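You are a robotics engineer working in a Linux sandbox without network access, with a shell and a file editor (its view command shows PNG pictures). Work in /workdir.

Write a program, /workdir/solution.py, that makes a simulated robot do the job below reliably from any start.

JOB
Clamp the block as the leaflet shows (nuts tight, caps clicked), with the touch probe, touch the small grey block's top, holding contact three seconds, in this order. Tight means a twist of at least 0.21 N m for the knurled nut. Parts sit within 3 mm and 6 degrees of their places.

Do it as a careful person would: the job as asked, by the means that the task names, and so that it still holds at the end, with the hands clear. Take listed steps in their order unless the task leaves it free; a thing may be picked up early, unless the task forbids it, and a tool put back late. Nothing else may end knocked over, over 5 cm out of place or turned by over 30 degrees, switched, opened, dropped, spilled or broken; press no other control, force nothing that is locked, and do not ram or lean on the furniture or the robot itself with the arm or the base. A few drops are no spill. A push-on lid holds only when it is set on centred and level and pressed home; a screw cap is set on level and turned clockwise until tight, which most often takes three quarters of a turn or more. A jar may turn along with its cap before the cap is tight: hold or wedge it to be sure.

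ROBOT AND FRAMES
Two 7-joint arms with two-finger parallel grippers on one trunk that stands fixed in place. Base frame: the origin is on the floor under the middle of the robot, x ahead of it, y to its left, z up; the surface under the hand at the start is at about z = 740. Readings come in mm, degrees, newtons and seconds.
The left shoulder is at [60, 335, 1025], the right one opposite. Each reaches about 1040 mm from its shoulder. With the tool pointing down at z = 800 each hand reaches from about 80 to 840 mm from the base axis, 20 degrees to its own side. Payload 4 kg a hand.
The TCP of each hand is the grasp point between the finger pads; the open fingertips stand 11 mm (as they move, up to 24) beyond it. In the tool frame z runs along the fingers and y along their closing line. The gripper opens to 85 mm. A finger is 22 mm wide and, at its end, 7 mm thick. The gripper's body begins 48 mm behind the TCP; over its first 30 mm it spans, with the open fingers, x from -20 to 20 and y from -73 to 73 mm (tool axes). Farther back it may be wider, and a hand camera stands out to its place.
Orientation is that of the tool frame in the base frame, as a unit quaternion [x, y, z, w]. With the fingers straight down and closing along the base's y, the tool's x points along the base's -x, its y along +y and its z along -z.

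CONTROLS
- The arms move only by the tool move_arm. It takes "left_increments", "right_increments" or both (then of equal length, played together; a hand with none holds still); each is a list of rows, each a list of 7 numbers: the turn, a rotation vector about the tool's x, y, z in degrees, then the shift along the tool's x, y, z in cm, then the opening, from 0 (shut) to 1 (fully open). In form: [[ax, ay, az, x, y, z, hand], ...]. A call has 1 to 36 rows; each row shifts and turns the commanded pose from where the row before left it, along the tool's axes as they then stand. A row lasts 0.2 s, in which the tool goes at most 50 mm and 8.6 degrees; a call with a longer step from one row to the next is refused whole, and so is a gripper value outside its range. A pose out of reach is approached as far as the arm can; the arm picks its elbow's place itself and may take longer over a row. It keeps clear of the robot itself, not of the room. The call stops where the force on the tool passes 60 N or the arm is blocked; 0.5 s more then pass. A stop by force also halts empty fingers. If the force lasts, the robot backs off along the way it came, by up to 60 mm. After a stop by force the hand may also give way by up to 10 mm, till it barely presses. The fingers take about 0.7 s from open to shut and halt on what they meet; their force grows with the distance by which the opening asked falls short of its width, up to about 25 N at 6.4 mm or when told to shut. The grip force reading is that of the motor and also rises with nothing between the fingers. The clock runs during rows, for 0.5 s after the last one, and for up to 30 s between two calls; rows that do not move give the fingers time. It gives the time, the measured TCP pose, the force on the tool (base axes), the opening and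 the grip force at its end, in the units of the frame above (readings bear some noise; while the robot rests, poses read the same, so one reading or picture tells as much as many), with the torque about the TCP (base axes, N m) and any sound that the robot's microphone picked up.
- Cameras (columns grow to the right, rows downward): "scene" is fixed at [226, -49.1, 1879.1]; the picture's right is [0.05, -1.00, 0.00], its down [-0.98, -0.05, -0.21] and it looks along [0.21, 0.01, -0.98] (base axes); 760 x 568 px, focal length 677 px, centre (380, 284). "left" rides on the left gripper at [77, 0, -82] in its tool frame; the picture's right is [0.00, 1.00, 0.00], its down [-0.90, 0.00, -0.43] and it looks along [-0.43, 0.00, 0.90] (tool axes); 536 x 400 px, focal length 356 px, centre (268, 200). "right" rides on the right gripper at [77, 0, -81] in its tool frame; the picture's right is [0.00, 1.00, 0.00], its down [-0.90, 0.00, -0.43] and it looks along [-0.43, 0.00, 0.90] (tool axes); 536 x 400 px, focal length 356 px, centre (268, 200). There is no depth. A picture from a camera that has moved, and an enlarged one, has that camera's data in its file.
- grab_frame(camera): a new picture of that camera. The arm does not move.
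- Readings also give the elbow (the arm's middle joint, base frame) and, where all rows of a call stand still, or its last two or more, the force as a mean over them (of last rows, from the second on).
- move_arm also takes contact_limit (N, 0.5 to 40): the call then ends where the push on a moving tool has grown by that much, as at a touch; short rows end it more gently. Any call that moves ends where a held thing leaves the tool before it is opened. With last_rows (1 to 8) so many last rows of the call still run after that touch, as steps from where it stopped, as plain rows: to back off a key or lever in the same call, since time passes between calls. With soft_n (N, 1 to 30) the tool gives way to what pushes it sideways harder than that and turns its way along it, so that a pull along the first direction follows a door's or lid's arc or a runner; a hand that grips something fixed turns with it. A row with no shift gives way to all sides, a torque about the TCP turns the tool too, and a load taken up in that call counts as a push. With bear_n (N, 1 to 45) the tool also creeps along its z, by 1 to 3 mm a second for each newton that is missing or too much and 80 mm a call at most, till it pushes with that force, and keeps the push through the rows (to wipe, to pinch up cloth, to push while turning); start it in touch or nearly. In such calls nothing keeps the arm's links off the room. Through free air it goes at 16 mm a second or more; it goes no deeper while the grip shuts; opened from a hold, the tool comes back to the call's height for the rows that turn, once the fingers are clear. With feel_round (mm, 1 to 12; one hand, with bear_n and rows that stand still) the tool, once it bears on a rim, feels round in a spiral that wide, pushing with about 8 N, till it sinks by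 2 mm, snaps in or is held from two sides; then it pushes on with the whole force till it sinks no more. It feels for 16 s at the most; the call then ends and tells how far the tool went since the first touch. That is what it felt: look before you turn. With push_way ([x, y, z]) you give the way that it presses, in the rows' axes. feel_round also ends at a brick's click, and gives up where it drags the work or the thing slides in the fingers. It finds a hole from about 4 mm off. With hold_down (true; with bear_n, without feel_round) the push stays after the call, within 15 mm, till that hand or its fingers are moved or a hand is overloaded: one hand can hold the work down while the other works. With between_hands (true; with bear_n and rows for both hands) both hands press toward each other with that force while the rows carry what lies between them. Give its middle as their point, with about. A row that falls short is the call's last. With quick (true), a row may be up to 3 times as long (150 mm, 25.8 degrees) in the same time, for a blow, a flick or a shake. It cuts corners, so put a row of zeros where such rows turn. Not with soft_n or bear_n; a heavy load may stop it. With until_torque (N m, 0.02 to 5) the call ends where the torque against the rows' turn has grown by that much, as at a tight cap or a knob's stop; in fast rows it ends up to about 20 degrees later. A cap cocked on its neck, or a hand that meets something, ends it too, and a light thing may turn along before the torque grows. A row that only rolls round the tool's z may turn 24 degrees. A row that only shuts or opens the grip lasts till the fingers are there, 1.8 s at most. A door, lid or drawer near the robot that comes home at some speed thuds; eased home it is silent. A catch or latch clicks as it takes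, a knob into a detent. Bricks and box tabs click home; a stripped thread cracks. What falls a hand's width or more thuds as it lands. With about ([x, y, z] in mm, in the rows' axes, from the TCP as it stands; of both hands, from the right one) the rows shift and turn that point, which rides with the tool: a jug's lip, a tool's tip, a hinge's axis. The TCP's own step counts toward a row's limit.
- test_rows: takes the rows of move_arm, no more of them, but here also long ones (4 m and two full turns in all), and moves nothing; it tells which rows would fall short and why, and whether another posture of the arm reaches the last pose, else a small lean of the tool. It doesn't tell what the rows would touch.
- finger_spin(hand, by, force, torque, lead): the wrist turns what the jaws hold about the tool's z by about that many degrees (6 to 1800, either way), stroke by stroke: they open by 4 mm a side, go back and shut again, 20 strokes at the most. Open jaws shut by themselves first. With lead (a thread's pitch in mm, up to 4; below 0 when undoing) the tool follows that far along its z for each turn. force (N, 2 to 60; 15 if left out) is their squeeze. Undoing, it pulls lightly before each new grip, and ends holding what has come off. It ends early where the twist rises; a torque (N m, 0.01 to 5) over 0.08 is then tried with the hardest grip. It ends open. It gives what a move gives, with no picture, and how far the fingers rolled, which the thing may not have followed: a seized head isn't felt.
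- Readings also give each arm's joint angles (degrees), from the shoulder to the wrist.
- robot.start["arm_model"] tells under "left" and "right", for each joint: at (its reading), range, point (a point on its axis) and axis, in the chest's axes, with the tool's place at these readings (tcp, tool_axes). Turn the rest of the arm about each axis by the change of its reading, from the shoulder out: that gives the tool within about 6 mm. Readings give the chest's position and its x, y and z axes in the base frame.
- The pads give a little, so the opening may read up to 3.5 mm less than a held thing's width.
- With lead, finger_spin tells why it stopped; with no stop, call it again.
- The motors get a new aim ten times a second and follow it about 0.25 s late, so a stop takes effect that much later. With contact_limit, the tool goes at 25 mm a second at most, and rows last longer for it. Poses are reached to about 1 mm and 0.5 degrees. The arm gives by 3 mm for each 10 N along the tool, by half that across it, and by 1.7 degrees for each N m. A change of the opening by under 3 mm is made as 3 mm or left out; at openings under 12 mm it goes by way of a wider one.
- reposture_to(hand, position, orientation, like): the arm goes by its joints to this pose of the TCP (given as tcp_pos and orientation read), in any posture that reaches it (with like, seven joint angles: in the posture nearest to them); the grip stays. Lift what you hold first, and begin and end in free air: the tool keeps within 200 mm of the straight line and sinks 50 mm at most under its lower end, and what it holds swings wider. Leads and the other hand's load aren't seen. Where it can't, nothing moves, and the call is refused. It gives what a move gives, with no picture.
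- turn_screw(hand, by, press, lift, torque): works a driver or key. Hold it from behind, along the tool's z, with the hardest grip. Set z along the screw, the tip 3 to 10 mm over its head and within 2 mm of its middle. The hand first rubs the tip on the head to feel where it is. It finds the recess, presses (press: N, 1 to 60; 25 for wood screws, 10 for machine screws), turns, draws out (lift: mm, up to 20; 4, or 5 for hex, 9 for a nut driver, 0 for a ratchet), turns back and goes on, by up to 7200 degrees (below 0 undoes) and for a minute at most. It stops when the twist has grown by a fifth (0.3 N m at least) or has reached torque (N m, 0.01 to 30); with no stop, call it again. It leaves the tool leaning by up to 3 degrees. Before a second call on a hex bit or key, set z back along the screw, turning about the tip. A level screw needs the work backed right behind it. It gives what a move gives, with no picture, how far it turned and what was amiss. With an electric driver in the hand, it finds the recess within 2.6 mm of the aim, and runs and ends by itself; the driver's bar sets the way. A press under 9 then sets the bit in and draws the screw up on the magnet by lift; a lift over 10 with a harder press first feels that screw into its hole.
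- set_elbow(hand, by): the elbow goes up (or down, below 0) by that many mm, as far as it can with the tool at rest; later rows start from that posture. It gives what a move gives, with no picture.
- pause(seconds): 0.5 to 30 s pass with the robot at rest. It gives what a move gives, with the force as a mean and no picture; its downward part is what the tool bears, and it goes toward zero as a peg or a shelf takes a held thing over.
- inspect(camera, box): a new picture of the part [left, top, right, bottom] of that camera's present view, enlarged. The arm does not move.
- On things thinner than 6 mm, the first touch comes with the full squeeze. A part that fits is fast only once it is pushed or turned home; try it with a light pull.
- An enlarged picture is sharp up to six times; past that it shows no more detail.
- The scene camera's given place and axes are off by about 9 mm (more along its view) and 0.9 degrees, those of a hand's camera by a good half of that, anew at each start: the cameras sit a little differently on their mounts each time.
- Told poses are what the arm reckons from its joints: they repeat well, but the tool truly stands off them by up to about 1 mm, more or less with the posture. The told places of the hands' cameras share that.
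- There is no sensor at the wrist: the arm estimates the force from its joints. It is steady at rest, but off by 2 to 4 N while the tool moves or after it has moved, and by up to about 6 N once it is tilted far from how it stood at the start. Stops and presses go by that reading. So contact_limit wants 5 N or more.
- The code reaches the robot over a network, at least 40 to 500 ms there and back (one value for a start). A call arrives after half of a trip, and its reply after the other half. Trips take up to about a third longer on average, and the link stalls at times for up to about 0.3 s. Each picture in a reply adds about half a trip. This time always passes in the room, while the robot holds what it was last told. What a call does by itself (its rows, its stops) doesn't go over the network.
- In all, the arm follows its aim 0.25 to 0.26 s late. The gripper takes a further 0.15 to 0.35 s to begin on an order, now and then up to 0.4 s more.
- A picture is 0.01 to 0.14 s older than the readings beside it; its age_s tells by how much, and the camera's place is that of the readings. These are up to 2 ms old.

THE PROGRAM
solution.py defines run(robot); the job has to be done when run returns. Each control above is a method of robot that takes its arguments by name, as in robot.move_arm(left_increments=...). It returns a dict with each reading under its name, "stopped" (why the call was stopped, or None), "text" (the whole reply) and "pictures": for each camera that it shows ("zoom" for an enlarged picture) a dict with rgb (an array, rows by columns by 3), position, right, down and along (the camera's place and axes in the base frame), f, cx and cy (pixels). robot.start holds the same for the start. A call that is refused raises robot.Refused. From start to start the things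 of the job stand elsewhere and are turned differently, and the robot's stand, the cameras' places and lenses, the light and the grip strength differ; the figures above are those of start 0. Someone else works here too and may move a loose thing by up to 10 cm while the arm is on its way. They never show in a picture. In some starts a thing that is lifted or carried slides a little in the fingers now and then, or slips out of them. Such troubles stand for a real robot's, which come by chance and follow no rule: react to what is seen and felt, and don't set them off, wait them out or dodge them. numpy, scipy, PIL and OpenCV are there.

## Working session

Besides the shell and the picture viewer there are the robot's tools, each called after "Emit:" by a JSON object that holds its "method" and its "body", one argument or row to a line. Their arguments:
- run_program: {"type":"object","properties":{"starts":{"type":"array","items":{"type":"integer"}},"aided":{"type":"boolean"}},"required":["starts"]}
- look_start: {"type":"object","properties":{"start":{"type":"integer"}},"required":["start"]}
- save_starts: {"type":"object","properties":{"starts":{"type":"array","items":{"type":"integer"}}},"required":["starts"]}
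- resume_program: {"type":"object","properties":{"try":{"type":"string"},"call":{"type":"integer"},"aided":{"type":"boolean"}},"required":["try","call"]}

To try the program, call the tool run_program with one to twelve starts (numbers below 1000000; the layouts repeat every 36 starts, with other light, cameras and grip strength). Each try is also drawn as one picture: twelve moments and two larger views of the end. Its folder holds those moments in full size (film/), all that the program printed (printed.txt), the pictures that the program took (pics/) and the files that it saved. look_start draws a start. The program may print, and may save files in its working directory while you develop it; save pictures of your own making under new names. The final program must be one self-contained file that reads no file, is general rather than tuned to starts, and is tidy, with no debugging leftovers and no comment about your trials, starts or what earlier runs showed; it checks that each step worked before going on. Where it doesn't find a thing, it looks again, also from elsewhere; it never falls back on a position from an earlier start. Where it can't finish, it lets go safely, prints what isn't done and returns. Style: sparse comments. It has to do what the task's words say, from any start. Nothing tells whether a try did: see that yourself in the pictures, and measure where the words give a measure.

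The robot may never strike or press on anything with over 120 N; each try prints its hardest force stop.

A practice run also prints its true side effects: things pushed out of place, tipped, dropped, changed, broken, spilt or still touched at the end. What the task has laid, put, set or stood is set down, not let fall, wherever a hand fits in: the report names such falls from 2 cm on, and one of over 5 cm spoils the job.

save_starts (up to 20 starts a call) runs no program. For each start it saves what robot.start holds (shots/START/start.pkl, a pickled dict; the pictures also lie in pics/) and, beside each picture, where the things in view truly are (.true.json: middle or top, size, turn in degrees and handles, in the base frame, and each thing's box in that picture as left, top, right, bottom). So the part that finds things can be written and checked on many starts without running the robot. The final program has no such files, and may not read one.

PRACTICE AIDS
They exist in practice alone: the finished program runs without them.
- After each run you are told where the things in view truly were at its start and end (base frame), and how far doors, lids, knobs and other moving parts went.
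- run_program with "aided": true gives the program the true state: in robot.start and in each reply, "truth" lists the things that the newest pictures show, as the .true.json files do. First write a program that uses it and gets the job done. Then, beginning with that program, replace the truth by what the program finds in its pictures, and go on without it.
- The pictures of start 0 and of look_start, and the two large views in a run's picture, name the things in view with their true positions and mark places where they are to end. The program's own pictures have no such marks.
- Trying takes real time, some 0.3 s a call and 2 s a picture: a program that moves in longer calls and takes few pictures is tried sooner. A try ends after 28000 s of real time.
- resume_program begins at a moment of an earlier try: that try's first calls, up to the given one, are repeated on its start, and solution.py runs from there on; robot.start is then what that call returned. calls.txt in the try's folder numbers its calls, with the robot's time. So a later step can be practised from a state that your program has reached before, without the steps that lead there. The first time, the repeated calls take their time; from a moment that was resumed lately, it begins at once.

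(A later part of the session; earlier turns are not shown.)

```bash
cd /workdir; cat src/j_plan.py src/k_scout.py; cat solution.py rig.py lg build.py
```

```text
# ---------------------------------------------------------------- grips and plans

BANDS = {PIN: (15, 35, 16), POST: (15.5, 26.2, 19), BUSH: (0.5, 10.9, 17.6), WASHER: (0.4, 3.6, 22.6),
         NUT: (6, 15.4, 30.4), CAP: (0, 13, 16), PROBE: (55, 75, 25.4)}
MARGINS = ((1, 5.0), (2.5, 2.0), (6, 0.0))
HOP_COST = 10.0
TRAVEL_Z = BENCH_Z + 80


class Grip:
    """A way to hold a shape: the pads close on point, which lies depth behind their tips."""

    def __init__(self, point, depth, width, tilt=0, yaw=0, cost=0.0):
        rot = turn(Z, yaw) @ turn(Y, tilt) @ downward(0)
        self.tool = pose(point + rot[:, 2] * (depth - fingertip(width)), rot)
        self.width, self.tilt, self.cost = width, tilt, cost


def round_grips(shape):
    low, high, width = BANDS[shape]
    axis = np.linspace(low, high, 20)[:, None] * Z
    for tilt, height, depth in itertools.product(range(-165, 181, 15), np.linspace(low, high, 5), (2.6, 5, 8, 12)):
        grip = Grip(height * Z, depth, width, tilt)
        x, _, z = apply(inverse(grip.tool), axis).T
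        inside = np.minimum(PAD_WIDTH / 2 - np.abs(x), fingertip(width) - z)
        contact = np.mean(inside > 0) * (high - low)
        grip.cost = 0.25 * max(min(high - low, 14) - contact, 0) + 0.8 * max(6 - inside.max(), 0)
        if contact > min(5, 0.75 * (high - low)) and (shape is not PROBE or depth > 6 and 40 < abs(tilt) < 140):
            yield grip


@lru_cache(maxsize=None)
def grips(shape):
    if shape in BANDS:
        return list(round_grips(shape))
    if shape is COPPER:
        return [Grip((x, 0, 6), 5, 52, cost=abs(x) / 8) for x in range(-30, 31, 10)]
    if shape is STRAP:
        return [Grip((x, 0, 11.8), 9.8 - abs(tilt) / 7, 22, tilt, yaw, abs(x + 4) / 8 + abs(tilt) / 10)
                for x in (-28, -16, -4, 8) for tilt in (-30, -15, 0, 15, 30) for yaw in (0, 180)]
    return [Grip(58 * Z, 27, width, tilt, yaw, yaw / 30) for tilt in (-30, -15, 0, 15, 30) for yaw, width in ((0, 20), (90, 40))]


@lru_cache(maxsize=None)
def symmetries(shape):
    """The motions that leave a shape as it was, as far as a grip can tell."""
    count = 24 if shape in BANDS else shape.turns
    rolls = [pose(rot=turn(Z, 360 * k / count)) for k in range(count)]
    flip = pose(shape.height * Z, turn(Y, 180))
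    return np.array(rolls + [flip @ roll for roll in rolls if shape in (BUSH, WASHER)])


@lru_cache(maxsize=None)
def finger_points(width):
    """Points on the fingers as they close on that width from a little wider."""
    closed, opened = (fingers(gap).edges[:, :3] for gap in (width, width + 5))
    points = np.r_[closed[closed[:, 2] > fingertip(width) - 8], opened + (fingertip(width) - fingertip(width + 5)) * Z]
    near = points[:, 2] > fingertip(width) - 14
    return np.r_[points[near], points[~near][::2]]


BODY_POINTS = np.r_[HAND_BODY.edges[:, :3], HAND_BODY.faces[:, :3]]
BODY_POINTS = np.r_[BODY_POINTS[BODY_POINTS[:, 2] > -125], BODY_POINTS[BODY_POINTS[:, 2] <= -125][::4]]


def placed(tools, points):
    """The points at each of several poses."""
    return points @ tools[:, :3, :3].transpose(0, 2, 1) + tools[:, None, :3, 3]


def squared(thing):
    """The pose of a round thing rolled so that its y is level."""
    if thing.shape not in BANDS:
        return thing.pose
    axis = thing.pose[:3, 2]
    y = unit(np.cross(Z, axis)) if abs(axis[2]) < 0.9999 else unit(np.cross(axis, X))
    return pose(thing.pose[:3, 3], np.c_[np.cross(y, axis), y, axis])


class Stance:
    """A part at rest, with the cost of each way to hold it there.

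    It may be let go up to drop mm higher where the fingers lack room; with plumb only a straight grip will do.
    """

    def __init__(self, thing, bench, arms, but=(), drop=1.0, plumb=False):
        self.thing, self.drop, self.grips = thing, drop, grips(thing.shape)
        self.tools = squared(thing) @ symmetries(thing.shape) @ np.array([grip.tool for grip in self.grips])[:, None]
        tilt = np.degrees(np.arccos(np.clip(-self.tools[..., 2, 2], -1, 1)))
        slant = np.degrees(np.arcsin(np.clip(np.abs(self.tools[..., 2, 1]), 0, 1)))
        usable = (tilt < (3 if plumb else 63)) & (slant < 32)
        raised = self.tools[usable]
        raised[:, 2, 3] = np.maximum(raised[:, 2, 3] + 60, TRAVEL_Z + 45)
        self.costs = {arm: np.full(usable.shape, np.inf) for arm in arms}
        for arm in arms if usable.any() else []:
            strain = np.maximum(arm.chain.strain(self.tools[usable]), arm.chain.strain(raised))
            self.costs[arm][usable] = strain + (tilt[usable] / 25) ** 2 + slant[usable] / 6
        self.bench, self.but, self.rooms = bench, but, {}

    @cached_property
    def reliefs(self):
        fine, coarse = (self.bench.relief(self.thing.middle, reach, step, self.but) for reach, step in ((130, 1.0), (400, 4.0)))
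        return [fine.widened(margin) for margin, _ in MARGINS], coarse.widened(8)

    def room(self, index):
        """For each roll of a grip: the cost of tight room, the room beside the fingers and the height to let go at."""
        if index not in self.rooms:
            fine, coarse = self.reliefs
            rolls = np.nonzero(np.isfinite(np.min([cost[index] for cost in self.costs.values()], 0)))[0]
            tools = self.tools[index, rolls]
            pads = placed(tools, finger_points(self.grips[index].width))
            body = 7 - coarse.above(placed(tools, BODY_POINTS))
            table = np.full((self.tools.shape[1], 3), np.inf)
            for relief, (margin, cost) in zip(fine, MARGINS):
                spare = relief.above(pads)
                rise = np.maximum(np.maximum(0.8 - spare, body), 0)
                cost = np.where(rise <= self.drop, cost + 0.7 * rise + ramp(spare, 2.0, 0.8), np.inf)
                better = cost < table[rolls, 0]
                table[rolls[better]] = np.c_[cost, np.full(len(cost), margin), rise][better]
            self.rooms[index] = table
        return self.rooms[index]

    def hold(self, arm, index):
        room = self.room(index)
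        roll = np.argmin(self.costs[arm][index] + room[:, 0])
        return Hold(self.costs[arm][index, roll] + room[roll, 0], self.tools[index, roll],
                    self.grips[index].width + 4 + 1.2 * room[roll, 1], room[roll, 2])


Hold = namedtuple("Hold", "cost tool opening rise")
Hop = namedtuple("Hop", "cost arm grip start pick end place")
NO_HOP = Hop(np.inf, *[None] * 6)


def best_hop(start, end, limit=np.inf):
    """The easiest way for one hand to take a part from one stance to another."""
    bounds = [(bound + start.grips[index].cost + HOP_COST, arm, index) for arm in start.costs
              for index, bound in enumerate(start.costs[arm].min(1) + end.costs[arm].min(1)) if bound < np.inf]
    best = NO_HOP
    for bound, arm, index in sorted(bounds, key=lambda entry: entry[0]):
        if bound >= min(best.cost, limit):
            break
        pick = start.hold(arm, index)
        if pick.cost < np.inf:
            place, grip = end.hold(arm, index), start.grips[index]
            cost = pick.cost + place.cost + grip.cost + HOP_COST
            if cost < best.cost:
                best = Hop(cost, arm, grip, start.thing, pick, end.thing, place)
    return best


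def resting(shape, spot, rot):
    where = pose(rot=rot)
    thing = Thing(shape, where)
    return Thing(shape, shifted(where, np.r_[spot - thing.middle[:2], BENCH_Z - thing.corners[:, 2].min()]))


def rests(bench, arms, part, lying=True):
    """Stances for a part on free places of the bench."""
    shape = part.shape
    ways = [turn(Z, yaw) for yaw in range(0, 360 // shape.turns, 45)] if shape.turns else [np.eye(3)]
    if shape is PROBE or shape in BANDS and lying:
        ways = ways[:shape is not PROBE] + [turn(Z, yaw) @ turn(Y, 90) for yaw in range(0, 360, 45)]
    return [Stance(resting(shape, spot, rot), bench, arms, [part], 1.0 if shape is PIN or shape.turns else 5.0)
            for spot in bench.free_spots(part) for rot in ways]


def plan(bench, arms, part, end, but=()):
    """The first hop of the easiest way to bring a part to a stance, with the cost of the whole way."""
    start = Stance(part, bench, arms, [part, *but])
    best = best_hop(start, end)
    if best.cost < 2 * HOP_COST + 2:
        return best
    vias = rests(bench, arms, part)
    firsts, lasts = [best_hop(start, via) for via in vias], [best_hop(via, end) for via in vias]
    for first, last in zip(firsts, lasts):
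        if first.cost + last.cost < best.cost:
            best = first._replace(cost=first.cost + last.cost)
    pairs = sorted(itertools.product(range(len(vias)), repeat=2), key=lambda pair: firsts[pair[0]].cost + lasts[pair[1]].cost)
    for one, other in pairs:
        ends = firsts[one].cost + lasts[other].cost
        if ends + HOP_COST < best.cost:
            cost = ends + best_hop(vias[one], vias[other], best.cost - ends).cost
            if cost < best.cost:
                best = firsts[one]._replace(cost=cost)
    return best


# ---------------------------------------------------------------- moving about and looking

STATIONS = [(-70, 70, 400, 0, 5), (-190, 60, 450, 0, 25.5), (0, 0, 280, -75, 25.5), (0, 0, 280, 75, 25.5),
            (0, 0, 280, 0, -12), (70, 40, 400, 0, 0), (180, 110, 410, 0, -10), (180, 330, 410, 0, -10),
            (50, 300, 400, 0, 0), (-70, 300, 400, 0, 10), (-200, 300, 440, 0, 25.5)]
SIGHT_LINES = [turn(Z, yaw) @ turn(Y, lean) @ Z for lean, count in ((36, 12), (18, 6)) for yaw in range(0, 360, 360 // count)]
CLOSE_MATCH = 0.42


def hand_points(arm, gap=None):
    """Points on the hand at some opening, or as it is with its load."""
    points = np.r_[fingers(round(gap or min(arm.gap, 30))).edges[::3, :3], fingers(FULL_GAP).corners[:0 if gap else None], BODY_POINTS]
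    return points if gap or not arm.load else np.r_[points, apply(arm.load.pose, arm.load.shape.edges[:, :3])]


class Scout:
    """Both arms, one at work at a time, and what their cameras find."""

    def __init__(self, robot):
        self.arms = [Arm(robot, side) for side in SIDES]
        self.busy, self.bench, self.stale = None, None, False

    def sky(self):
        """The lowest height for a hand on its way."""
        centre = np.array([550.0, 0, 0])
        sky = self.bench.relief(centre, 800, 8.0).widened(12) if self.bench else Relief([], Grid((0, 0), (1, 1), 1.0))
        sky.heights = np.maximum(sky.heights + 8, TRAVEL_Z)
        return sky

    def airway(self, arm, target):
        """Poses from over the hand to over target that keep above everything."""
        start, sky, points = arm.aim, self.sky(), hand_points(arm)
        sweep = np.abs(np.diff(arm.chain.angles([start, target]), axis=0)).max()
        shares = np.linspace(0, 1, 2 + int(max(apart(start, target)[0] / 42, sweep / 7.5)))
        tools = np.array([pose(blend(start, target, share)[:3, 3], rot)
                          for share, rot in zip(shares, arm.chain.turning(start, target, shares))])
        ways = []
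        for pull in (0, 100, 200):
            way = tools.copy()
            way[:, 0, 3] -= pull * np.sin(np.pi * shares)
            heights = way[:, 2, 3] - np.minimum(sky.above(placed(way, points)), 0)
            way[:, 2, 3] = heights
            way[1:-1, 2, 3] = ndimage.maximum_filter1d(heights, 3)[1:-1]
            ways.append((pull / 2 + way[:, 2, 3].max() + 100 * np.sum(arm.chain.angles(way)[:, 2] < 8), way))
        return min(ways, key=lambda entry: entry[0])[1]

    def rise(self, arm):
        """Straight up to where the hand is free."""
        lack = -self.sky().above(apply(arm.aim, hand_points(arm)))
        if lack > 3:
            self.go(arm, shifted(arm.aim, lack * Z), step=25)

    def go(self, arm, *targets, **options):
        stopped = arm.glide(*targets, **options)
        if stopped:
            raise Mishap(f"the {arm.side} arm was stopped: {stopped}")

    def travel(self, arm, target, gap=None):
        """To target if that is in free air, else to over it."""
        if self.busy not in (None, arm):
            self.park(self.busy)
        self.busy = arm
        self.rise(arm)
        way = self.airway(arm, target)
        self.go(arm, *way[1:], step=49, degrees=8.5, gap=gap, rest=1)
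        if not arm.on_track():
            note("off track", arm.side, arm.missed, arm.reply["text"].splitlines()[-3:], arm.reply[arm.side + "_joint angles"], arm.chain.joints(way[-1]))  #dev
            self.go(arm, way[-1], rest=1)
        if not arm.on_track():
            self.go(arm, shifted(arm.aim, 60 * Z))
            arm.reposture(shifted(way[-1], 60 * Z))
            self.go(arm, way[-1], rest=1)

    def parking(self, arm):
        return looking(np.array([400, 480 * arm.sign, BENCH_Z]), 420, 0, 20)

    def park(self, arm):
        self.travel(arm, self.parking(arm))
        self.busy = None

    def tour(self, arm, centre):
        """Views of this arm's half of the bench."""
        views = []
        for x, y, distance, yaw, lean in STATIONS:
            tools = [looking(centre + (x - back, arm.sign * (y + back), 0), distance, arm.sign * yaw, lean) for back in (0, 20, 40, 60, 80)]
            for tool in [tool for tool, strain in zip(tools, arm.chain.strain(tools)) if strain < np.inf][:1]:
                self.travel(arm, tool, FULL_GAP)
                views.append(arm.look())
        return views

    def seek_plate(self, arm):
        for x, y in ((520, 80), (520, -60), (520, 220), (620, 80), (420, 80)):
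            tool = looking(np.array([x, y, BENCH_Z]), 420)
            if arm.chain.strain(tool) < np.inf:
                self.travel(arm, tool)
                plate, share = find_plate(arm.look())
                if share > 0.72:
                    return plate
        raise Mishap("the fixture plate was not found")

    def survey(self):
        """Finds the plate, corrects both cameras by its holes and takes in the bench."""
        for arm in self.arms:
            arm.reposture(self.parking(arm))
        plate, views = self.seek_plate(self.arms[0]), []
        for arm in self.arms:
            own = self.tour(arm, plate[:3, 3])
            fit = calibrate(own, plate)
            if fit is None:
                raise Mishap(f"the {arm.side} camera does not make out the plate's holes")
            plate = plate if views else shifted(fit[1], (plate[2, 3] - fit[1][2, 3]) * Z)
            arm.fix, arm.shift = fit[0], plate[:3, 3] - fit[1][:3, 3]
            arm.mat = np.median([mat_tone(view.rgb) for view in own], 0)
            views += [arm.adopt(view) for view in own]
        note("plate", plate[:3, 3], heading(plate[:3, 0]), arm.shift)  #dev
        self.bench = Bench(plate, views)
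        note("survey", self.bench.parts, self.bench.furniture[3:4] + self.bench.furniture[12:])  #dev
        self.follow_leads()
        self.bench.find_clutter(views)

    def search(self):
        """Looks over the whole bench again, for things that were moved or lost."""
        bench, views = self.bench, []
        for arm in sorted(self.arms, key=lambda arm: arm is not self.busy):
            views += self.tour(arm, bench.plate[:3, 3])
        for part in list(bench.parts):
            witnesses = [Witness(view, part.shape, part.middle, 2) for view in best_views(views, part.middle, part.shape.radius, 4)]
            if witnesses and judge(part, witnesses, bench.around(part.middle, 60, [part])).match < 0.2:
                note("gone", part)  #dev
                bench.parts.remove(part)
        bench.sort_out(views)
        self.follow_leads()
        self.stale = False
        note("search", bench.parts, {s.name: bench.lacks(s) for s in STOCK if bench.lacks(s)})  #dev

    def follow_leads(self):
        bench = self.bench
        for _, family in FAMILIES:
            tries = 3 + sum(bench.lacks(shape) for shape in family)
            for point in [lead[2] for lead in bench.leads if lead[1] == family]:
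                if tries and sum(bench.lacks(shape) for shape in family) > 0 and all(part.distance(point) > 4 for part in bench.parts):
                    tries -= 1
                    self.examine(family, point)

    def vantages(self, point):
        """Tool poses that look at point from several sides, each with its arm, line of sight and worth."""
        relief, sky, found = self.bench.relief(point, 130, 3.0), self.sky(), []
        spots = point + np.r_[9 * circle(6), [[0, 0, 0]]]
        for line in SIGHT_LINES:
            clear = np.mean(relief.above(spots[:, None] + np.arange(14, 130, 3)[:, None] * line) > 0)
            for arm, yaw, distance in itertools.product(self.arms, (-60, -30, 0, 30, 60), (270, 330)):
                camera = downward(heading(point - arm.chain.shoulder) + yaw) @ MOUNT[:3, :3]
                off = to_rotvec(swing(camera[:, 2], -line))
                rot = from_rotvec(off - unit(off) * min(np.linalg.norm(off), 17)) @ camera
                found.append((arm, pose(point + distance * line, rot) @ inverse(MOUNT), line, 12 * clear - distance / 100 - line[2] * 10))
        tools = np.array([entry[1] for entry in found])
        free = sky.above(placed(tools, np.r_[BODY_POINTS, fingers(FULL_GAP).corners])) >= 0
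        strains = {arm: arm.chain.strain(tools) for arm in self.arms}
        return [(arm, tool, line, worth - strains[arm][k] / 2) for k, (arm, tool, line, worth) in enumerate(found)
                if free[k] and strains[arm][k] < np.inf]

    def close_views(self, point, radius, count=3):
        choices, views = self.vantages(point), []

        def worth(choice):
            arm, tool, line, merit = choice
            distance, rotation = apart(arm.aim, tool)
            unlike = min([angle(line, view.eye - point) for view in views] + [50])
            return merit + unlike / 4 - max(distance / 225, rotation / 40) - 3 * (arm is not self.busy)
        for _ in range(count if choices else 0):
            arm, tool = max(choices, key=worth)[:2]
            self.travel(arm, tool, FULL_GAP)
            views.append(arm.look(point, radius))
        return views

    def examine(self, family, point, known=None):
        """Looks closely at what lies near point and enters it among the parts; None if it is none of the family."""
        bench, large = self.bench, family[0].turns > 0
        if known in bench.parts:
            bench.parts.remove(known)
        stale, self.stale = self.stale, self.stale or known is not None
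        views = self.close_views(point, family[0].radius * (1.25 if known else 1.7) if large else 36)
        if not views:
            return None
        for view in views:
            bench.mark_furniture(view)
        if large:
            thing = bench.fit_near(known or sketch(family[0], views, point), views)
        else:
            thing = bench.fit_any_way(family, views, point)
        note("examine", point, thing, [round(angle(view.eye - point, Z)) for view in views], show=(views, [thing], point, 80 if large else 32))  #dev
        if thing.match < CLOSE_MATCH - 0.1 * large or any(overlap(thing, other) for other in bench.built):
            return None
        rivals = [part for part in bench.parts if overlap(thing, part)]
        if any(rival.examined and rival.match > thing.match for rival in rivals):
            return None
        bench.parts = [part for part in bench.parts if part not in rivals] + [thing]
        thing.examined, self.stale = True, stale
        return thing
import sys; sys.path.insert(0,'/workdir')
from rig import *
def run(robot):
    robot=begin(robot)
    try:
        job=Fitter(robot); job.survey(); checkpoint(job)
        for step in steps(job.bench.plate):
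            for seat in step: job.persist(job.fit,seat)
            checkpoint(job)
    except Exception: print(traceback.format_exc())
"""dev harness: logging, pictures, checkpoints"""
import os; os.environ['OPENBLAS_NUM_THREADS']='1'
import sys,time,pickle,io,traceback
import sol
from sol import *
from dev import draw
from tile import tile
cv2.setNumThreads(1)
np.set_printoptions(precision=2,suppress=True,linewidth=200)
SH={v.name:v for v in vars(sol).values() if isinstance(v,Shape)}
Thing.__repr__=lambda t:'<%s %s t%d h%d m%.2f>'%(t.shape.name.split()[-1],np.round(t.middle,1).tolist(),t.tilt,heading(t.pose[:3,0] if t.shape.turns and t.shape is not PROBE else t.pose[:3,2]),t.match)
def hoprepr(h):
    if h.arm is None: return 'NO_HOP'
    f=lambda o:'(c%.1f yaw%d tilt%d open%.0f rise%.1f)'%(o.cost,heading(o.tool[:3,0]),angle(o.tool[:3,2],-Z),o.opening,o.rise)
    return '%.1f %s grip %d c%.1f %s %s -> %s %s'%(h.cost,h.arm.side,h.grip.tilt,h.grip.cost,h.start,f(h.pick),h.end,f(h.place))
Hop.__repr__=hoprepr
class Spy:
    def __init__(s,robot,n=0): s._r=robot; s.start=robot.start; s.Refused=robot.Refused; s.n=n; s.t=0; s.truth={}
    def __getattr__(s,name):
        def call(**kw):
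            s.n+=1; o=getattr(s._r,name)(**kw); s.t=o.get('time',s.t)
            if 'truth' in o: s.truth=o['truth']['things'] if isinstance(o['truth'],dict) else o['truth']
            for l in o['text'].splitlines():
                if 'sound' in l.lower() or 'heard' in l.lower(): note('   >>',l)
            return o
        return call
R=None; T0=time.time(); NP=[0]
def pack(v):
    w=View.__new__(View); w.__dict__.update({k:x for k,x in v.__dict__.items() if k not in('light','contrast','tones')})
    w.free=w.free.astype(np.uint8); w.plain=w.plain.astype(np.float16); return w
def unpack(v):
    v.free=v.free.astype(np.float32); v.plain=v.plain.astype(np.float32); return v
def note(*a,show=None):
    tag=''
    if show:
        views,things,pt,r=show; NP[0]+=1; tag='[n%03d]'%NP[0]; os.makedirs('n',exist_ok=True)
        tile([draw(v,things,crop=None if pt is None else (pt,r,300)) for v in views],'n/%03d.jpg'%NP[0],4)
        dump(([pack(v) for v in views],things,pt,a[0]),'n/%03d.pkl'%NP[0])
    print('%d %.0f/%.0f/%.0f'%(R.n,R.t,time.time()-T0,time.process_time()) if R else '',*a,tag,flush=True)
sol.note=note
class P(pickle.Pickler):
    def persistent_id(s,o):
        if isinstance(o,Shape) and SH.get(o.name) is o: return o.name
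        if isinstance(o,Spy): return 'robot'
class U(pickle.Unpickler):
    def persistent_load(s,k): return R if k=='robot' else SH[k]
def dump(o,f):
    with open(f,'wb') as h: P(h).dump(o)
def load(f): return U(open(f,'rb')).load()
def begin(robot,n=0):
    global R
    R=Spy(robot,n); sys.stdout=open('log.txt','w'); return R
def checkpoint(job,extra=None):
    dump((job,extra),'c%d.pkl'%R.n); note('== checkpoint',R.n)
def restore(robot,run,n):
    begin(robot,n); return load('/workdir/runs/%s/c%d.pkl'%(run,n))
#!/bin/bash
grep -E '^[0-9]+ [0-9]+/|Error|Mishap|NOT' runs/$1/log.txt | grep -v ' time: ' | sed -E 's/stopped in row ([0-9]+) \((left|right) hand\): /STOP\1 /; s/; the commanded pose [a-z ,'"'"']*//; s/the force on the tool changed by as much as was asked/touch/; s/ +/ /g; s/\[ /[/g; s/^([0-9]+) ([0-9]+)\/[0-9]+\/[0-9]+/\1 \2/' | cut -c1-${2:-200}
import glob,sys,re
src=''.join(open(f).read() for f in sorted(glob.glob('/workdir/src/*.py')))
open('/workdir/sol.py','w').write(src)
final=''.join(l for l in src.splitlines(True) if not l.rstrip().endswith('#dev'))
open('/workdir/final.py','w').write(final)
```

```bash
cd /workdir; for s in 1 2 3 5 6; do echo == $s; grep -E "spin" runs/015_start$s/log.txt | cut -c1-520; done; grep '>>' runs/015_start2/log.txt | grep -v ' time:' | cut -c1-200 | head
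```

```text
== 1
508 830/1309/81 spin [ 0.55 -0.16  4.66] 44.8 [-0.1 -0.5 -0.8] [ 0.14 -0.05  0.1 ] None ['right_gripper_force: 0.1', 'right_joint angles: [-52.8, 20.6, -44.4, 87.7, 13.9, 72.0, 7.3]', 'right_elbow: [140.9, -449.0, 1420.0]', 'chest position: [0.0, 0.1, 1024.8]', 'chest axes: [[1.0, 0.0, 0.0], [0.0, 1.0, 0.0], [0.0, 0.0, 1.0]]', 'fingers rolled: 920.0', 'strokes: 6'] [-5.5, 57.6, -49.3, 77.2, 44.5, 65.3, 166.3] 
511 892/1397/81 spin [ 0.58 -0.15  3.67] 44.8 [ 0.6 -0.2  1.5] [-0.04  0.14 -0.15] None ['right_gripper_force: 0.0', 'right_joint angles: [-52.7, 20.6, -44.3, 87.7, 13.9, 72.0, 7.4]', 'right_elbow: [140.9, -449.0, 1420.0]', 'chest position: [0.0, 0.1, 1024.8]', 'chest axes: [[1.0, 0.0, 0.0], [0.0, 1.0, 0.0], [0.0, 0.0, 1.0]]', 'fingers rolled: 720.0', 'strokes: 5'] [-4.6, 57.1, -48.0, 77.5, 44.3, 64.7, 166.2] 
513 951/1498/81 spin [ 0.47 -0.15  2.17] 44.4 [0.  0.6 1.8] [ 0.09 -0.09  0.04] the twist at the wrist rose to the torque asked for ['right_gripper_force: 0.1', 'right_joint angles: [-52.6, 20.6, -44.2, 87.7, 13.8, 72.0, 7.4]', 'right_elbow: [141.9, -449.0, 1419.8]', 'chest position: [0.0, 0.1, 1024.8]', 'chest axes: [[1.0, 0.0, 0.0], [0.0, 1.0, 0.0], [0.0, 0.0, 1.0]]', 'fingers rolled: 524.0', 'strokes: 5', 'stopped: the twist at the wrist rose to the torque asked for'] [-3.8, 56.3, -45.5, 77.6, 41.9, 63.3, 155.8]
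552 1073/1682/83 spin [ 0.28 -0.18  5.34] 44.4 [1.4 1.2 0.5] [-0.16  0.13 -0.2 ] None ['right_gripper_force: 0.0', 'right_joint angles: [-52.6, 20.5, -44.1, 87.7, 13.7, 72.0, 7.5]', 'right_elbow: [142.1, -448.0, 1420.0]', 'chest position: [0.0, 0.1, 1024.8]', 'chest axes: [[1.0, 0.0, 0.0], [0.0, 1.0, 0.0], [0.0, 0.0, 1.0]]', 'fingers rolled: 900.0', 'strokes: 6'] [14.3, 61.0, -41.2, 61.3, 38.2, 69.9, 157.7] 
555 1134/1789/83 spin [0.18 0.33 3.65] 44.4 [-1.3  1.1  0.8] [-0.13 -0.26  0.03] None ['right_gripper_force: 0.0', 'right_joint angles: [-52.5, 20.5, -43.9, 87.7, 13.7, 72.0, 7.5]', 'right_elbow: [142.1, -448.0, 1420.0]', 'chest position: [0.0, 0.1, 1024.8]', 'chest axes: [[1.0, 0.0, 0.0], [0.0, 1.0, 0.0], [0.0, 0.0, 1.0]]', 'fingers rolled: 720.0', 'strokes: 5'] [13.7, 61.2, -41.7, 61.4, 38.1, 69.7, 157.8] 
557 1201/1909/83 spin [ 0.36 -0.05  3.06] 44.4 [0.2 0.9 0.9] [-0.18  0.32 -0.06] the twist at the wrist rose to the torque asked for ['right_gripper_force: 0.1', 'right_joint angles: [-52.4, 20.5, -43.9, 87.8, 13.6, 72.0, 7.6]', 'right_elbow: [142.1, -448.0, 1420.0]', 'chest position: [0.0, 0.1, 1024.8]', 'chest axes: [[1.0, 0.0, 0.0], [0.0, 1.0, 0.0], [0.0, 0.0, 1.0]]', 'fingers rolled: 561.0', 'strokes: 6', 'stopped: the twist at the wrist rose to the torque asked for'] [27.1, 54.6, -8.0, 63.1, 7.0, 62.0, 20.2] 
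== 2
405 687/1076/70 spin [ 0.71 -0.46  3.5 ] 44.6 [-0.2  0.5  0. ] [-0.04  0.05  0.08] None ['right_gripper_force: 0.0', 'right_joint angles: [-4.6, 14.9, 22.3, 90.4, -8.7, 70.8, 28.3]', 'right_elbow: [170.1, -345.0, 1431.0]', 'chest position: [0.1, -0.1, 1024.6]', 'chest axes: [[1.0, 0.0, 0.0], [0.0, 1.0, 0.0], [0.0, 0.0, 1.0]]', 'fingers rolled: 910.0', 'strokes: 6'] [-1.3, 61.3, -44.3, 63.5, 40.3, 70.4, 164.5] 
408 760/1199/70 spin [ 0.3  -0.65 -0.19] 43.9 [ 0.5 -0.8  2.4] [ 0.29 -0.05  0.12] None ['right_gripper_force: 0.0', 'right_joint angles: [-4.6, 14.9, 22.3, 90.4, -8.6, 70.8, 28.3]', 'right_elbow: [170.1, -345.0, 1431.0]', 'chest position: [0.1, -0.1, 1024.6]', 'chest axes: [[1.0, 0.0, 0.0], [0.0, 1.0, 0.0], [0.0, 0.0, 1.0]]', 'fingers rolled: 900.0', 'strokes: 6'] [-0.1, 60.4, -41.6, 64.5, 39.1, 68.6, 164.6] 
410 811/1296/70 spin [ 0.5  -0.54 -2.09] 43.9 [ 0.8 -1.   2.1] [0.09 0.18 0.16] the twist at the wrist rose to the torque asked for ['right_gripper_force: 0.1', 'right_joint angles: [-4.6, 14.9, 22.2, 90.4, -8.6, 70.8, 28.3]', 'right_elbow: [170.1, -345.0, 1431.0]', 'chest position: [0.1, -0.1, 1024.6]', 'chest axes: [[1.0, 0.0, 0.0], [0.0, 1.0, 0.0], [0.0, 0.0, 1.0]]', 'fingers rolled: 373.0', 'strokes: 5', 'stopped: the twist at the wrist rose to the torque asked for'] [13.6, 54.4, -8.5, 64.9, 8.8, 62.0, 32.9] 
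432 901/1446/72 spin [0.66 0.31 3.52] 43.9 [-0.2 -1.3  2.2] [0.19 0.02 0.18] None ['right_gripper_force: 0.0', 'right_joint angles: [-4.7, 14.9, 22.2, 90.4, -8.6, 70.8, 28.2]', 'right_elbow: [170.1, -345.0, 1431.0]', 'chest position: [0.1, -0.1, 1024.6]', 'chest axes: [[1.0, 0.0, 0.0], [0.0, 1.0, 0.0], [0.0, 0.0, 1.0]]', 'fingers rolled: 890.0', 'strokes: 6'] [17.7, 65.5, -33.9, 46.1, 31.1, 75.4, 158.2] 
435 962/1537/72 spin [ 0.76 -0.3   0.7 ] 43.9 [-0.6 -0.7  0. ] [ 0.1  -0.04  0.08] None ['right_gripper_force: 0.1', 'right_joint angles: [-4.7, 14.9, 22.2, 90.4, -8.6, 70.8, 28.2]', 'right_elbow: [170.1, -345.0, 1431.0]', 'chest position: [0.1, -0.1, 1024.6]', 'chest axes: [[1.0, 0.0, 0.0], [0.0, 1.0, 0.0], [0.0, 0.0, 1.0]]', 'fingers rolled: 720.0', 'strokes: 5'] [18.3, 65.5, -32.7, 46.1, 30.9, 75.1, 158.1] 
437 1028/1658/72 spin [ 0.86 -0.5  -1.11] 43.9 [-1.6  0.1  0.1] [ 0.06 -0.24  0.17] the twist at the wrist rose to the torque asked for ['right_gripper_force: 0.1', 'right_joint angles: [-4.7, 14.9, 22.1, 90.4, -8.6, 70.8, 28.2]', 'right_elbow: [170.1, -345.0, 1431.0]', 'chest position: [0.1, -0.1, 1024.6]', 'chest axes: [[1.0, 0.0, 0.0], [0.0, 1.0, 0.0], [0.0, 0.0, 1.0]]', 'fingers rolled: 579.0', 'strokes: 6', 'stopped: the twist at the wrist rose to the torque asked for'] [29.0, 62.0, 1.1, 46.8, -1.0, 71.7, -10.
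== 3
377 615/966/64 spin [-0.64 -0.38  0.3 ] 45.1 [0.7 0.5 0. ] [-0.26  0.2   0.11] None ['right_gripper_force: 0.0', 'right_joint angles: [-50.5, 19.6, -40.7, 87.9, 12.0, 71.9, 8.7]', 'right_elbow: [142.1, -441.0, 1421.8]', 'chest position: [0.1, -0.2, 1024.8]', 'chest axes: [[1.0, 0.0, 0.0], [0.0, 1.0, 0.0], [0.0, 0.0, 1.0]]', 'fingers rolled: 910.0', 'strokes: 6'] [-0.7, 60.1, -42.3, 65.0, 39.6, 68.3, 165.0] 
380 676/1058/64 spin [-0.23 -0.08 -1.78] 44.0 [-0.6  1.2  0.8] [-0.3  -0.01  0.09] None ['right_gripper_force: 0.0', 'right_joint angles: [-50.5, 19.6, -40.6, 87.9, 12.0, 71.9, 8.8]', 'right_elbow: [141.9, -439.9, 1423.0]', 'chest position: [0.1, -0.2, 1024.8]', 'chest axes: [[1.0, 0.0, 0.0], [0.0, 1.0, 0.0], [0.0, 0.0, 1.0]]', 'fingers rolled: 720.0', 'strokes: 5'] [-1.3, 60.3, -42.6, 65.2, 39.4, 67.7, 165.2] 
382 742/1189/64 spin [-0.83  0.42 -2.19] 43.7 [0.2 0.9 1.7] [-0.29  0.05  0.09] the twist at the wrist rose to the torque asked for ['right_gripper_force: 0.0', 'right_joint angles: [-50.4, 19.6, -40.5, 87.9, 11.9, 71.9, 8.8]', 'right_elbow: [141.9, -439.9, 1423.0]', 'chest position: [0.1, -0.2, 1024.8]', 'chest axes: [[1.0, 0.0, 0.0], [0.0, 1.0, 0.0], [0.0, 0.0, 1.0]]', 'fingers rolled: 560.0', 'strokes: 6', 'stopped: the twist at the wrist rose to the torque asked for'] [13.7, 53.2, -7.0, 66.7, 6.7, 59.8, 25.2] 
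418 853/1359/66 spin [-0.    0.04  3.74] 44.4 [ 0.4 -0.7  0.6] [ 0.14 -0.01  0.08] None ['right_gripper_force: 0.1', 'right_joint angles: [36.7, 63.5, 21.2, 44.2, -20.1, 74.7, -151.8]', 'right_elbow: [366.0, -109.0, 1210.0]', 'chest position: [0.1, -0.2, 1024.8]', 'chest axes: [[1.0, 0.0, 0.0], [0.0, 1.0, 0.0], [0.0, 0.0, 1.0]]', 'fingers rolled: 880.0', 'strokes: 6'] [36.7, 63.5, 21.2, 44.2, -20.1, 74.7, -151.8] 
421 914/1453/67 spin [-0.69  0.53  1.34] 44.0 [ 0.5 -0.1  0.4] [-0.12  0.15 -0.03] None ['right_gripper_force: 0.2', 'right_joint angles: [38.8, 63.7, 26.1, 45.5, -24.1, 74.2, -160.0]', 'right_elbow: [358.9, -97.1, 1209.1]', 'chest position: [0.1, -0.2, 1024.8]', 'chest axes: [[1.0, 0.0, 0.0], [0.0, 1.0, 0.0], [0.0, 0.0, 1.0]]', 'fingers rolled: 730.0', 'strokes: 5'] [38.8, 63.7, 26.1, 45.5, -24.1, 74.2, -160.0] 
423 980/1572/67 spin [-0.29 -0.37 -1.15] 44.4 [0.9 2.  0.8] [-0.37  0.09 -0.09] the twist at the wrist rose to the torque asked for ['right_gripper_force: 0.0', 'right_joint angles: [28.5, 62.8, -5.1, 45.5, 4.9, 71.1, -2.3]', 'right_elbow: [391.0, -156.1, 1218.1]', 'chest position: [0.1, -0.2, 1024.8]', 'chest axes: [[1.0, 0.0, 0.0], [0.0, 1.0, 0.0], [0.0, 0.0, 1.0]]', 'fingers rolled: 579.0', 'strokes: 6', 'stopped: the twist at the wrist rose to the torque asked for'] [28.5, 62.8, -5.1, 45.5, 4.9, 71.1, -2.3] 
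== 5
395 673/1016/71 spin [-0.28  0.21  4.22] 44.4 [-1.2  0.2  0.3] [-0.12 -0.16  0.04] None ['right_gripper_force: 0.1', 'right_joint angles: [-43.8, 17.8, -31.3, 87.4, 8.6, 72.1, 11.8]', 'right_elbow: [146.0, -421.1, 1426.1]', 'chest position: [0.1, 0.1, 1024.8]', 'chest axes: [[1.0, 0.0, 0.0], [0.0, 1.0, 0.0], [0.0, 0.0, 1.0]]', 'fingers rolled: 900.0', 'strokes: 6'] [8.5, 59.4, -44.2, 67.5, 41.0, 67.7, 157.4] 
398 747/1130/71 spin [-0.97  0.71  2.62] 44.4 [-1.7  0.1  0.6] [-0.06 -0.15  0.  ] None ['right_gripper_force: 0.0', 'right_joint angles: [-43.7, 17.8, -31.2, 87.4, 8.6, 72.1, 11.9]', 'right_elbow: [146.0, -421.1, 1426.1]', 'chest position: [0.1, 0.1, 1024.8]', 'chest axes: [[1.0, 0.0, 0.0], [0.0, 1.0, 0.0], [0.0, 0.0, 1.0]]', 'fingers rolled: 900.0', 'strokes: 6'] [8.1, 59.5, -44.1, 67.6, 40.3, 67.3, 158.0] 
400 800/1229/71 spin [-0.55  0.2   1.52] 44.4 [-0.3 -0.6  1. ] [ 0.03 -0.04  0.01] the twist at the wrist rose to the torque asked for ['right_gripper_force: 0.1', 'right_joint angles: [-43.6, 17.8, -31.1, 87.4, 8.6, 72.1, 11.9]', 'right_elbow: [146.0, -421.1, 1426.1]', 'chest position: [0.1, 0.1, 1024.8]', 'chest axes: [[1.0, 0.0, 0.0], [0.0, 1.0, 0.0], [0.0, 0.0, 1.0]]', 'fingers rolled: 374.0', 'strokes: 5', 'stopped: the twist at the wrist rose to the torque asked for'] [24.0, 51.8, -7.3, 69.1, 6.8, 58.6, 17.5]
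422 890/1362/72 spin [-0.18 -0.25  4.83] 44.4 [-1.5 -0.5  1.9] [ 0.01 -0.09 -0.05] None ['right_gripper_force: 0.0', 'right_joint angles: [-43.6, 17.8, -31.1, 87.4, 8.5, 72.1, 11.9]', 'right_elbow: [146.0, -421.1, 1426.1]', 'chest position: [0.1, 0.1, 1024.8]', 'chest axes: [[1.0, 0.0, 0.0], [0.0, 1.0, 0.0], [0.0, 0.0, 1.0]]', 'fingers rolled: 880.0', 'strokes: 6'] [29.4, 66.6, -31.1, 41.0, 29.3, 77.5, 155.7] 
425 965/1459/72 spin [0.13 0.06 1.61] 44.4 [-0.9  1.1  1.7] [-0.24 -0.13 -0.02] None ['right_gripper_force: 0.0', 'right_joint angles: [-43.5, 17.8, -31.0, 87.4, 8.5, 72.1, 11.9]', 'right_elbow: [146.0, -421.1, 1427.1]', 'chest position: [0.1, 0.1, 1024.8]', 'chest axes: [[1.0, 0.0, 0.0], [0.0, 1.0, 0.0], [0.0, 0.0, 1.0]]', 'fingers rolled: 900.0', 'strokes: 6'] [28.5, 66.5, -31.8, 42.4, 29.4, 75.9, 155.7] 
427 1017/1556/72 spin [ 0.25 -0.22  1.02] 44.4 [-2.2  0.7  0. ] [-0.2  -0.19  0.02] the twist at the wrist rose to the torque asked for ['right_gripper_force: 0.1', 'right_joint angles: [-43.5, 17.8, -30.9, 87.4, 8.5, 72.1, 12.0]', 'right_elbow: [146.0, -421.1, 1427.1]', 'chest position: [0.1, 0.1, 1024.8]', 'chest axes: [[1.0, 0.0, 0.0], [0.0, 1.0, 0.0], [0.0, 0.0, 1.0]]', 'fingers rolled: 399.0', 'strokes: 5', 'stopped: the twist at the wrist rose to the torque asked for'] [37.5, 64.2, -1.7, 41.0, 1.3, 75.1, -2.4
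== 6
538 1150/1666/112 spin [-0.74  0.61  3.92] 44.1 [ 0.4  1.4 -1.5] [-0.22  0.21  0.2 ] None ['right_gripper_force: 0.0', 'right_joint angles: [-2.8, 15.5, 24.8, 89.8, -9.5, 71.5, 28.9]', 'right_elbow: [173.9, -342.0, 1430.0]', 'chest position: [-0.0, -0.0, 1024.8]', 'chest axes: [[1.0, 0.0, 0.0], [0.0, 1.0, 0.0], [0.0, 0.0, 1.0]]', 'fingers rolled: 930.0', 'strokes: 6'] [-8.1, 54.6, -52.9, 88.9, 48.4, 61.1, 167.5] 
541 1212/1775/112 spin [-0.56  0.31  3.43] 44.5 [ 0.9  1.3 -1.7] [-0.22  0.19  0.16] None ['right_gripper_force: 0.1', 'right_joint angles: [-2.9, 15.5, 24.7, 89.8, -9.5, 71.5, 28.8]', 'right_elbow: [173.9, -342.0, 1430.0]', 'chest position: [-0.0, -0.0, 1024.8]', 'chest axes: [[1.0, 0.0, 0.0], [0.0, 1.0, 0.0], [0.0, 0.0, 1.0]]', 'fingers rolled: 720.0', 'strokes: 5'] [-8.7, 55.1, -53.7, 88.5, 48.2, 61.4, 168.3] 
543 1267/1873/112 spin [-1.17  0.69  2.13] 44.5 [ 0.1  0.7 -0.2] [-0.13  0.14  0.14] the twist at the wrist rose to the torque asked for ['right_gripper_force: 0.1', 'right_joint angles: [-2.9, 15.5, 24.7, 89.7, -9.5, 71.5, 28.8]', 'right_elbow: [173.9, -342.0, 1430.0]', 'chest position: [-0.0, -0.0, 1024.8]', 'chest axes: [[1.0, 0.0, 0.0], [0.0, 1.0, 0.0], [0.0, 0.0, 1.0]]', 'fingers rolled: 500.0', 'strokes: 5', 'stopped: the twist at the wrist rose to the torque asked for'] [-7.3, 53.9, -50.4, 88.2, 45.1, 60.0, 
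568 1378/2015/113 spin [-1.27  1.01  5.63] 44.5 [ 1.9  1.5 -2.4] [-0.07  0.35  0.23] None ['right_gripper_force: 0.0', 'right_joint angles: [-2.9, 15.5, 24.6, 89.7, -9.4, 71.5, 28.8]', 'right_elbow: [173.9, -342.0, 1430.0]', 'chest position: [-0.0, -0.0, 1024.8]', 'chest axes: [[1.0, 0.0, 0.0], [0.0, 1.0, 0.0], [0.0, 0.0, 1.0]]', 'fingers rolled: 910.0', 'strokes: 6'] [11.2, 57.9, -47.4, 73.7, 43.1, 65.8, 158.5] 
571 1441/2114/113 spin [-0.47  0.63  5.13] 44.5 [-1.3  0.6 -0.1] [-0.09 -0.14  0.17] None ['right_gripper_force: 0.2', 'right_joint angles: [-3.0, 15.5, 24.6, 89.7, -9.4, 71.5, 28.8]', 'right_elbow: [173.9, -342.0, 1430.0]', 'chest position: [-0.0, -0.0, 1024.8]', 'chest axes: [[1.0, 0.0, 0.0], [0.0, 1.0, 0.0], [0.0, 0.0, 1.0]]', 'fingers rolled: 720.0', 'strokes: 5'] [11.2, 58.4, -47.6, 72.7, 42.8, 66.7, 159.0] 
573 1505/2246/113 spin [-0.47  0.42  5.43] 44.5 [ 1.4  2.4 -0.7] [-0.26  0.26  0.19] the twist at the wrist rose to the torque asked for ['right_gripper_force: 0.0', 'right_joint angles: [-3.0, 15.5, 24.6, 89.7, -9.4, 71.5, 28.8]', 'right_elbow: [173.9, -342.0, 1430.0]', 'chest position: [-0.0, -0.0, 1024.8]', 'chest axes: [[1.0, 0.0, 0.0], [0.0, 1.0, 0.0], [0.0, 0.0, 1.0]]', 'fingers rolled: 553.0', 'strokes: 6', 'stopped: the twist at the wrist rose to the torque asked for'] [25.7, 50.0, -14.3, 73.9, 12.2, 57.3, 
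```

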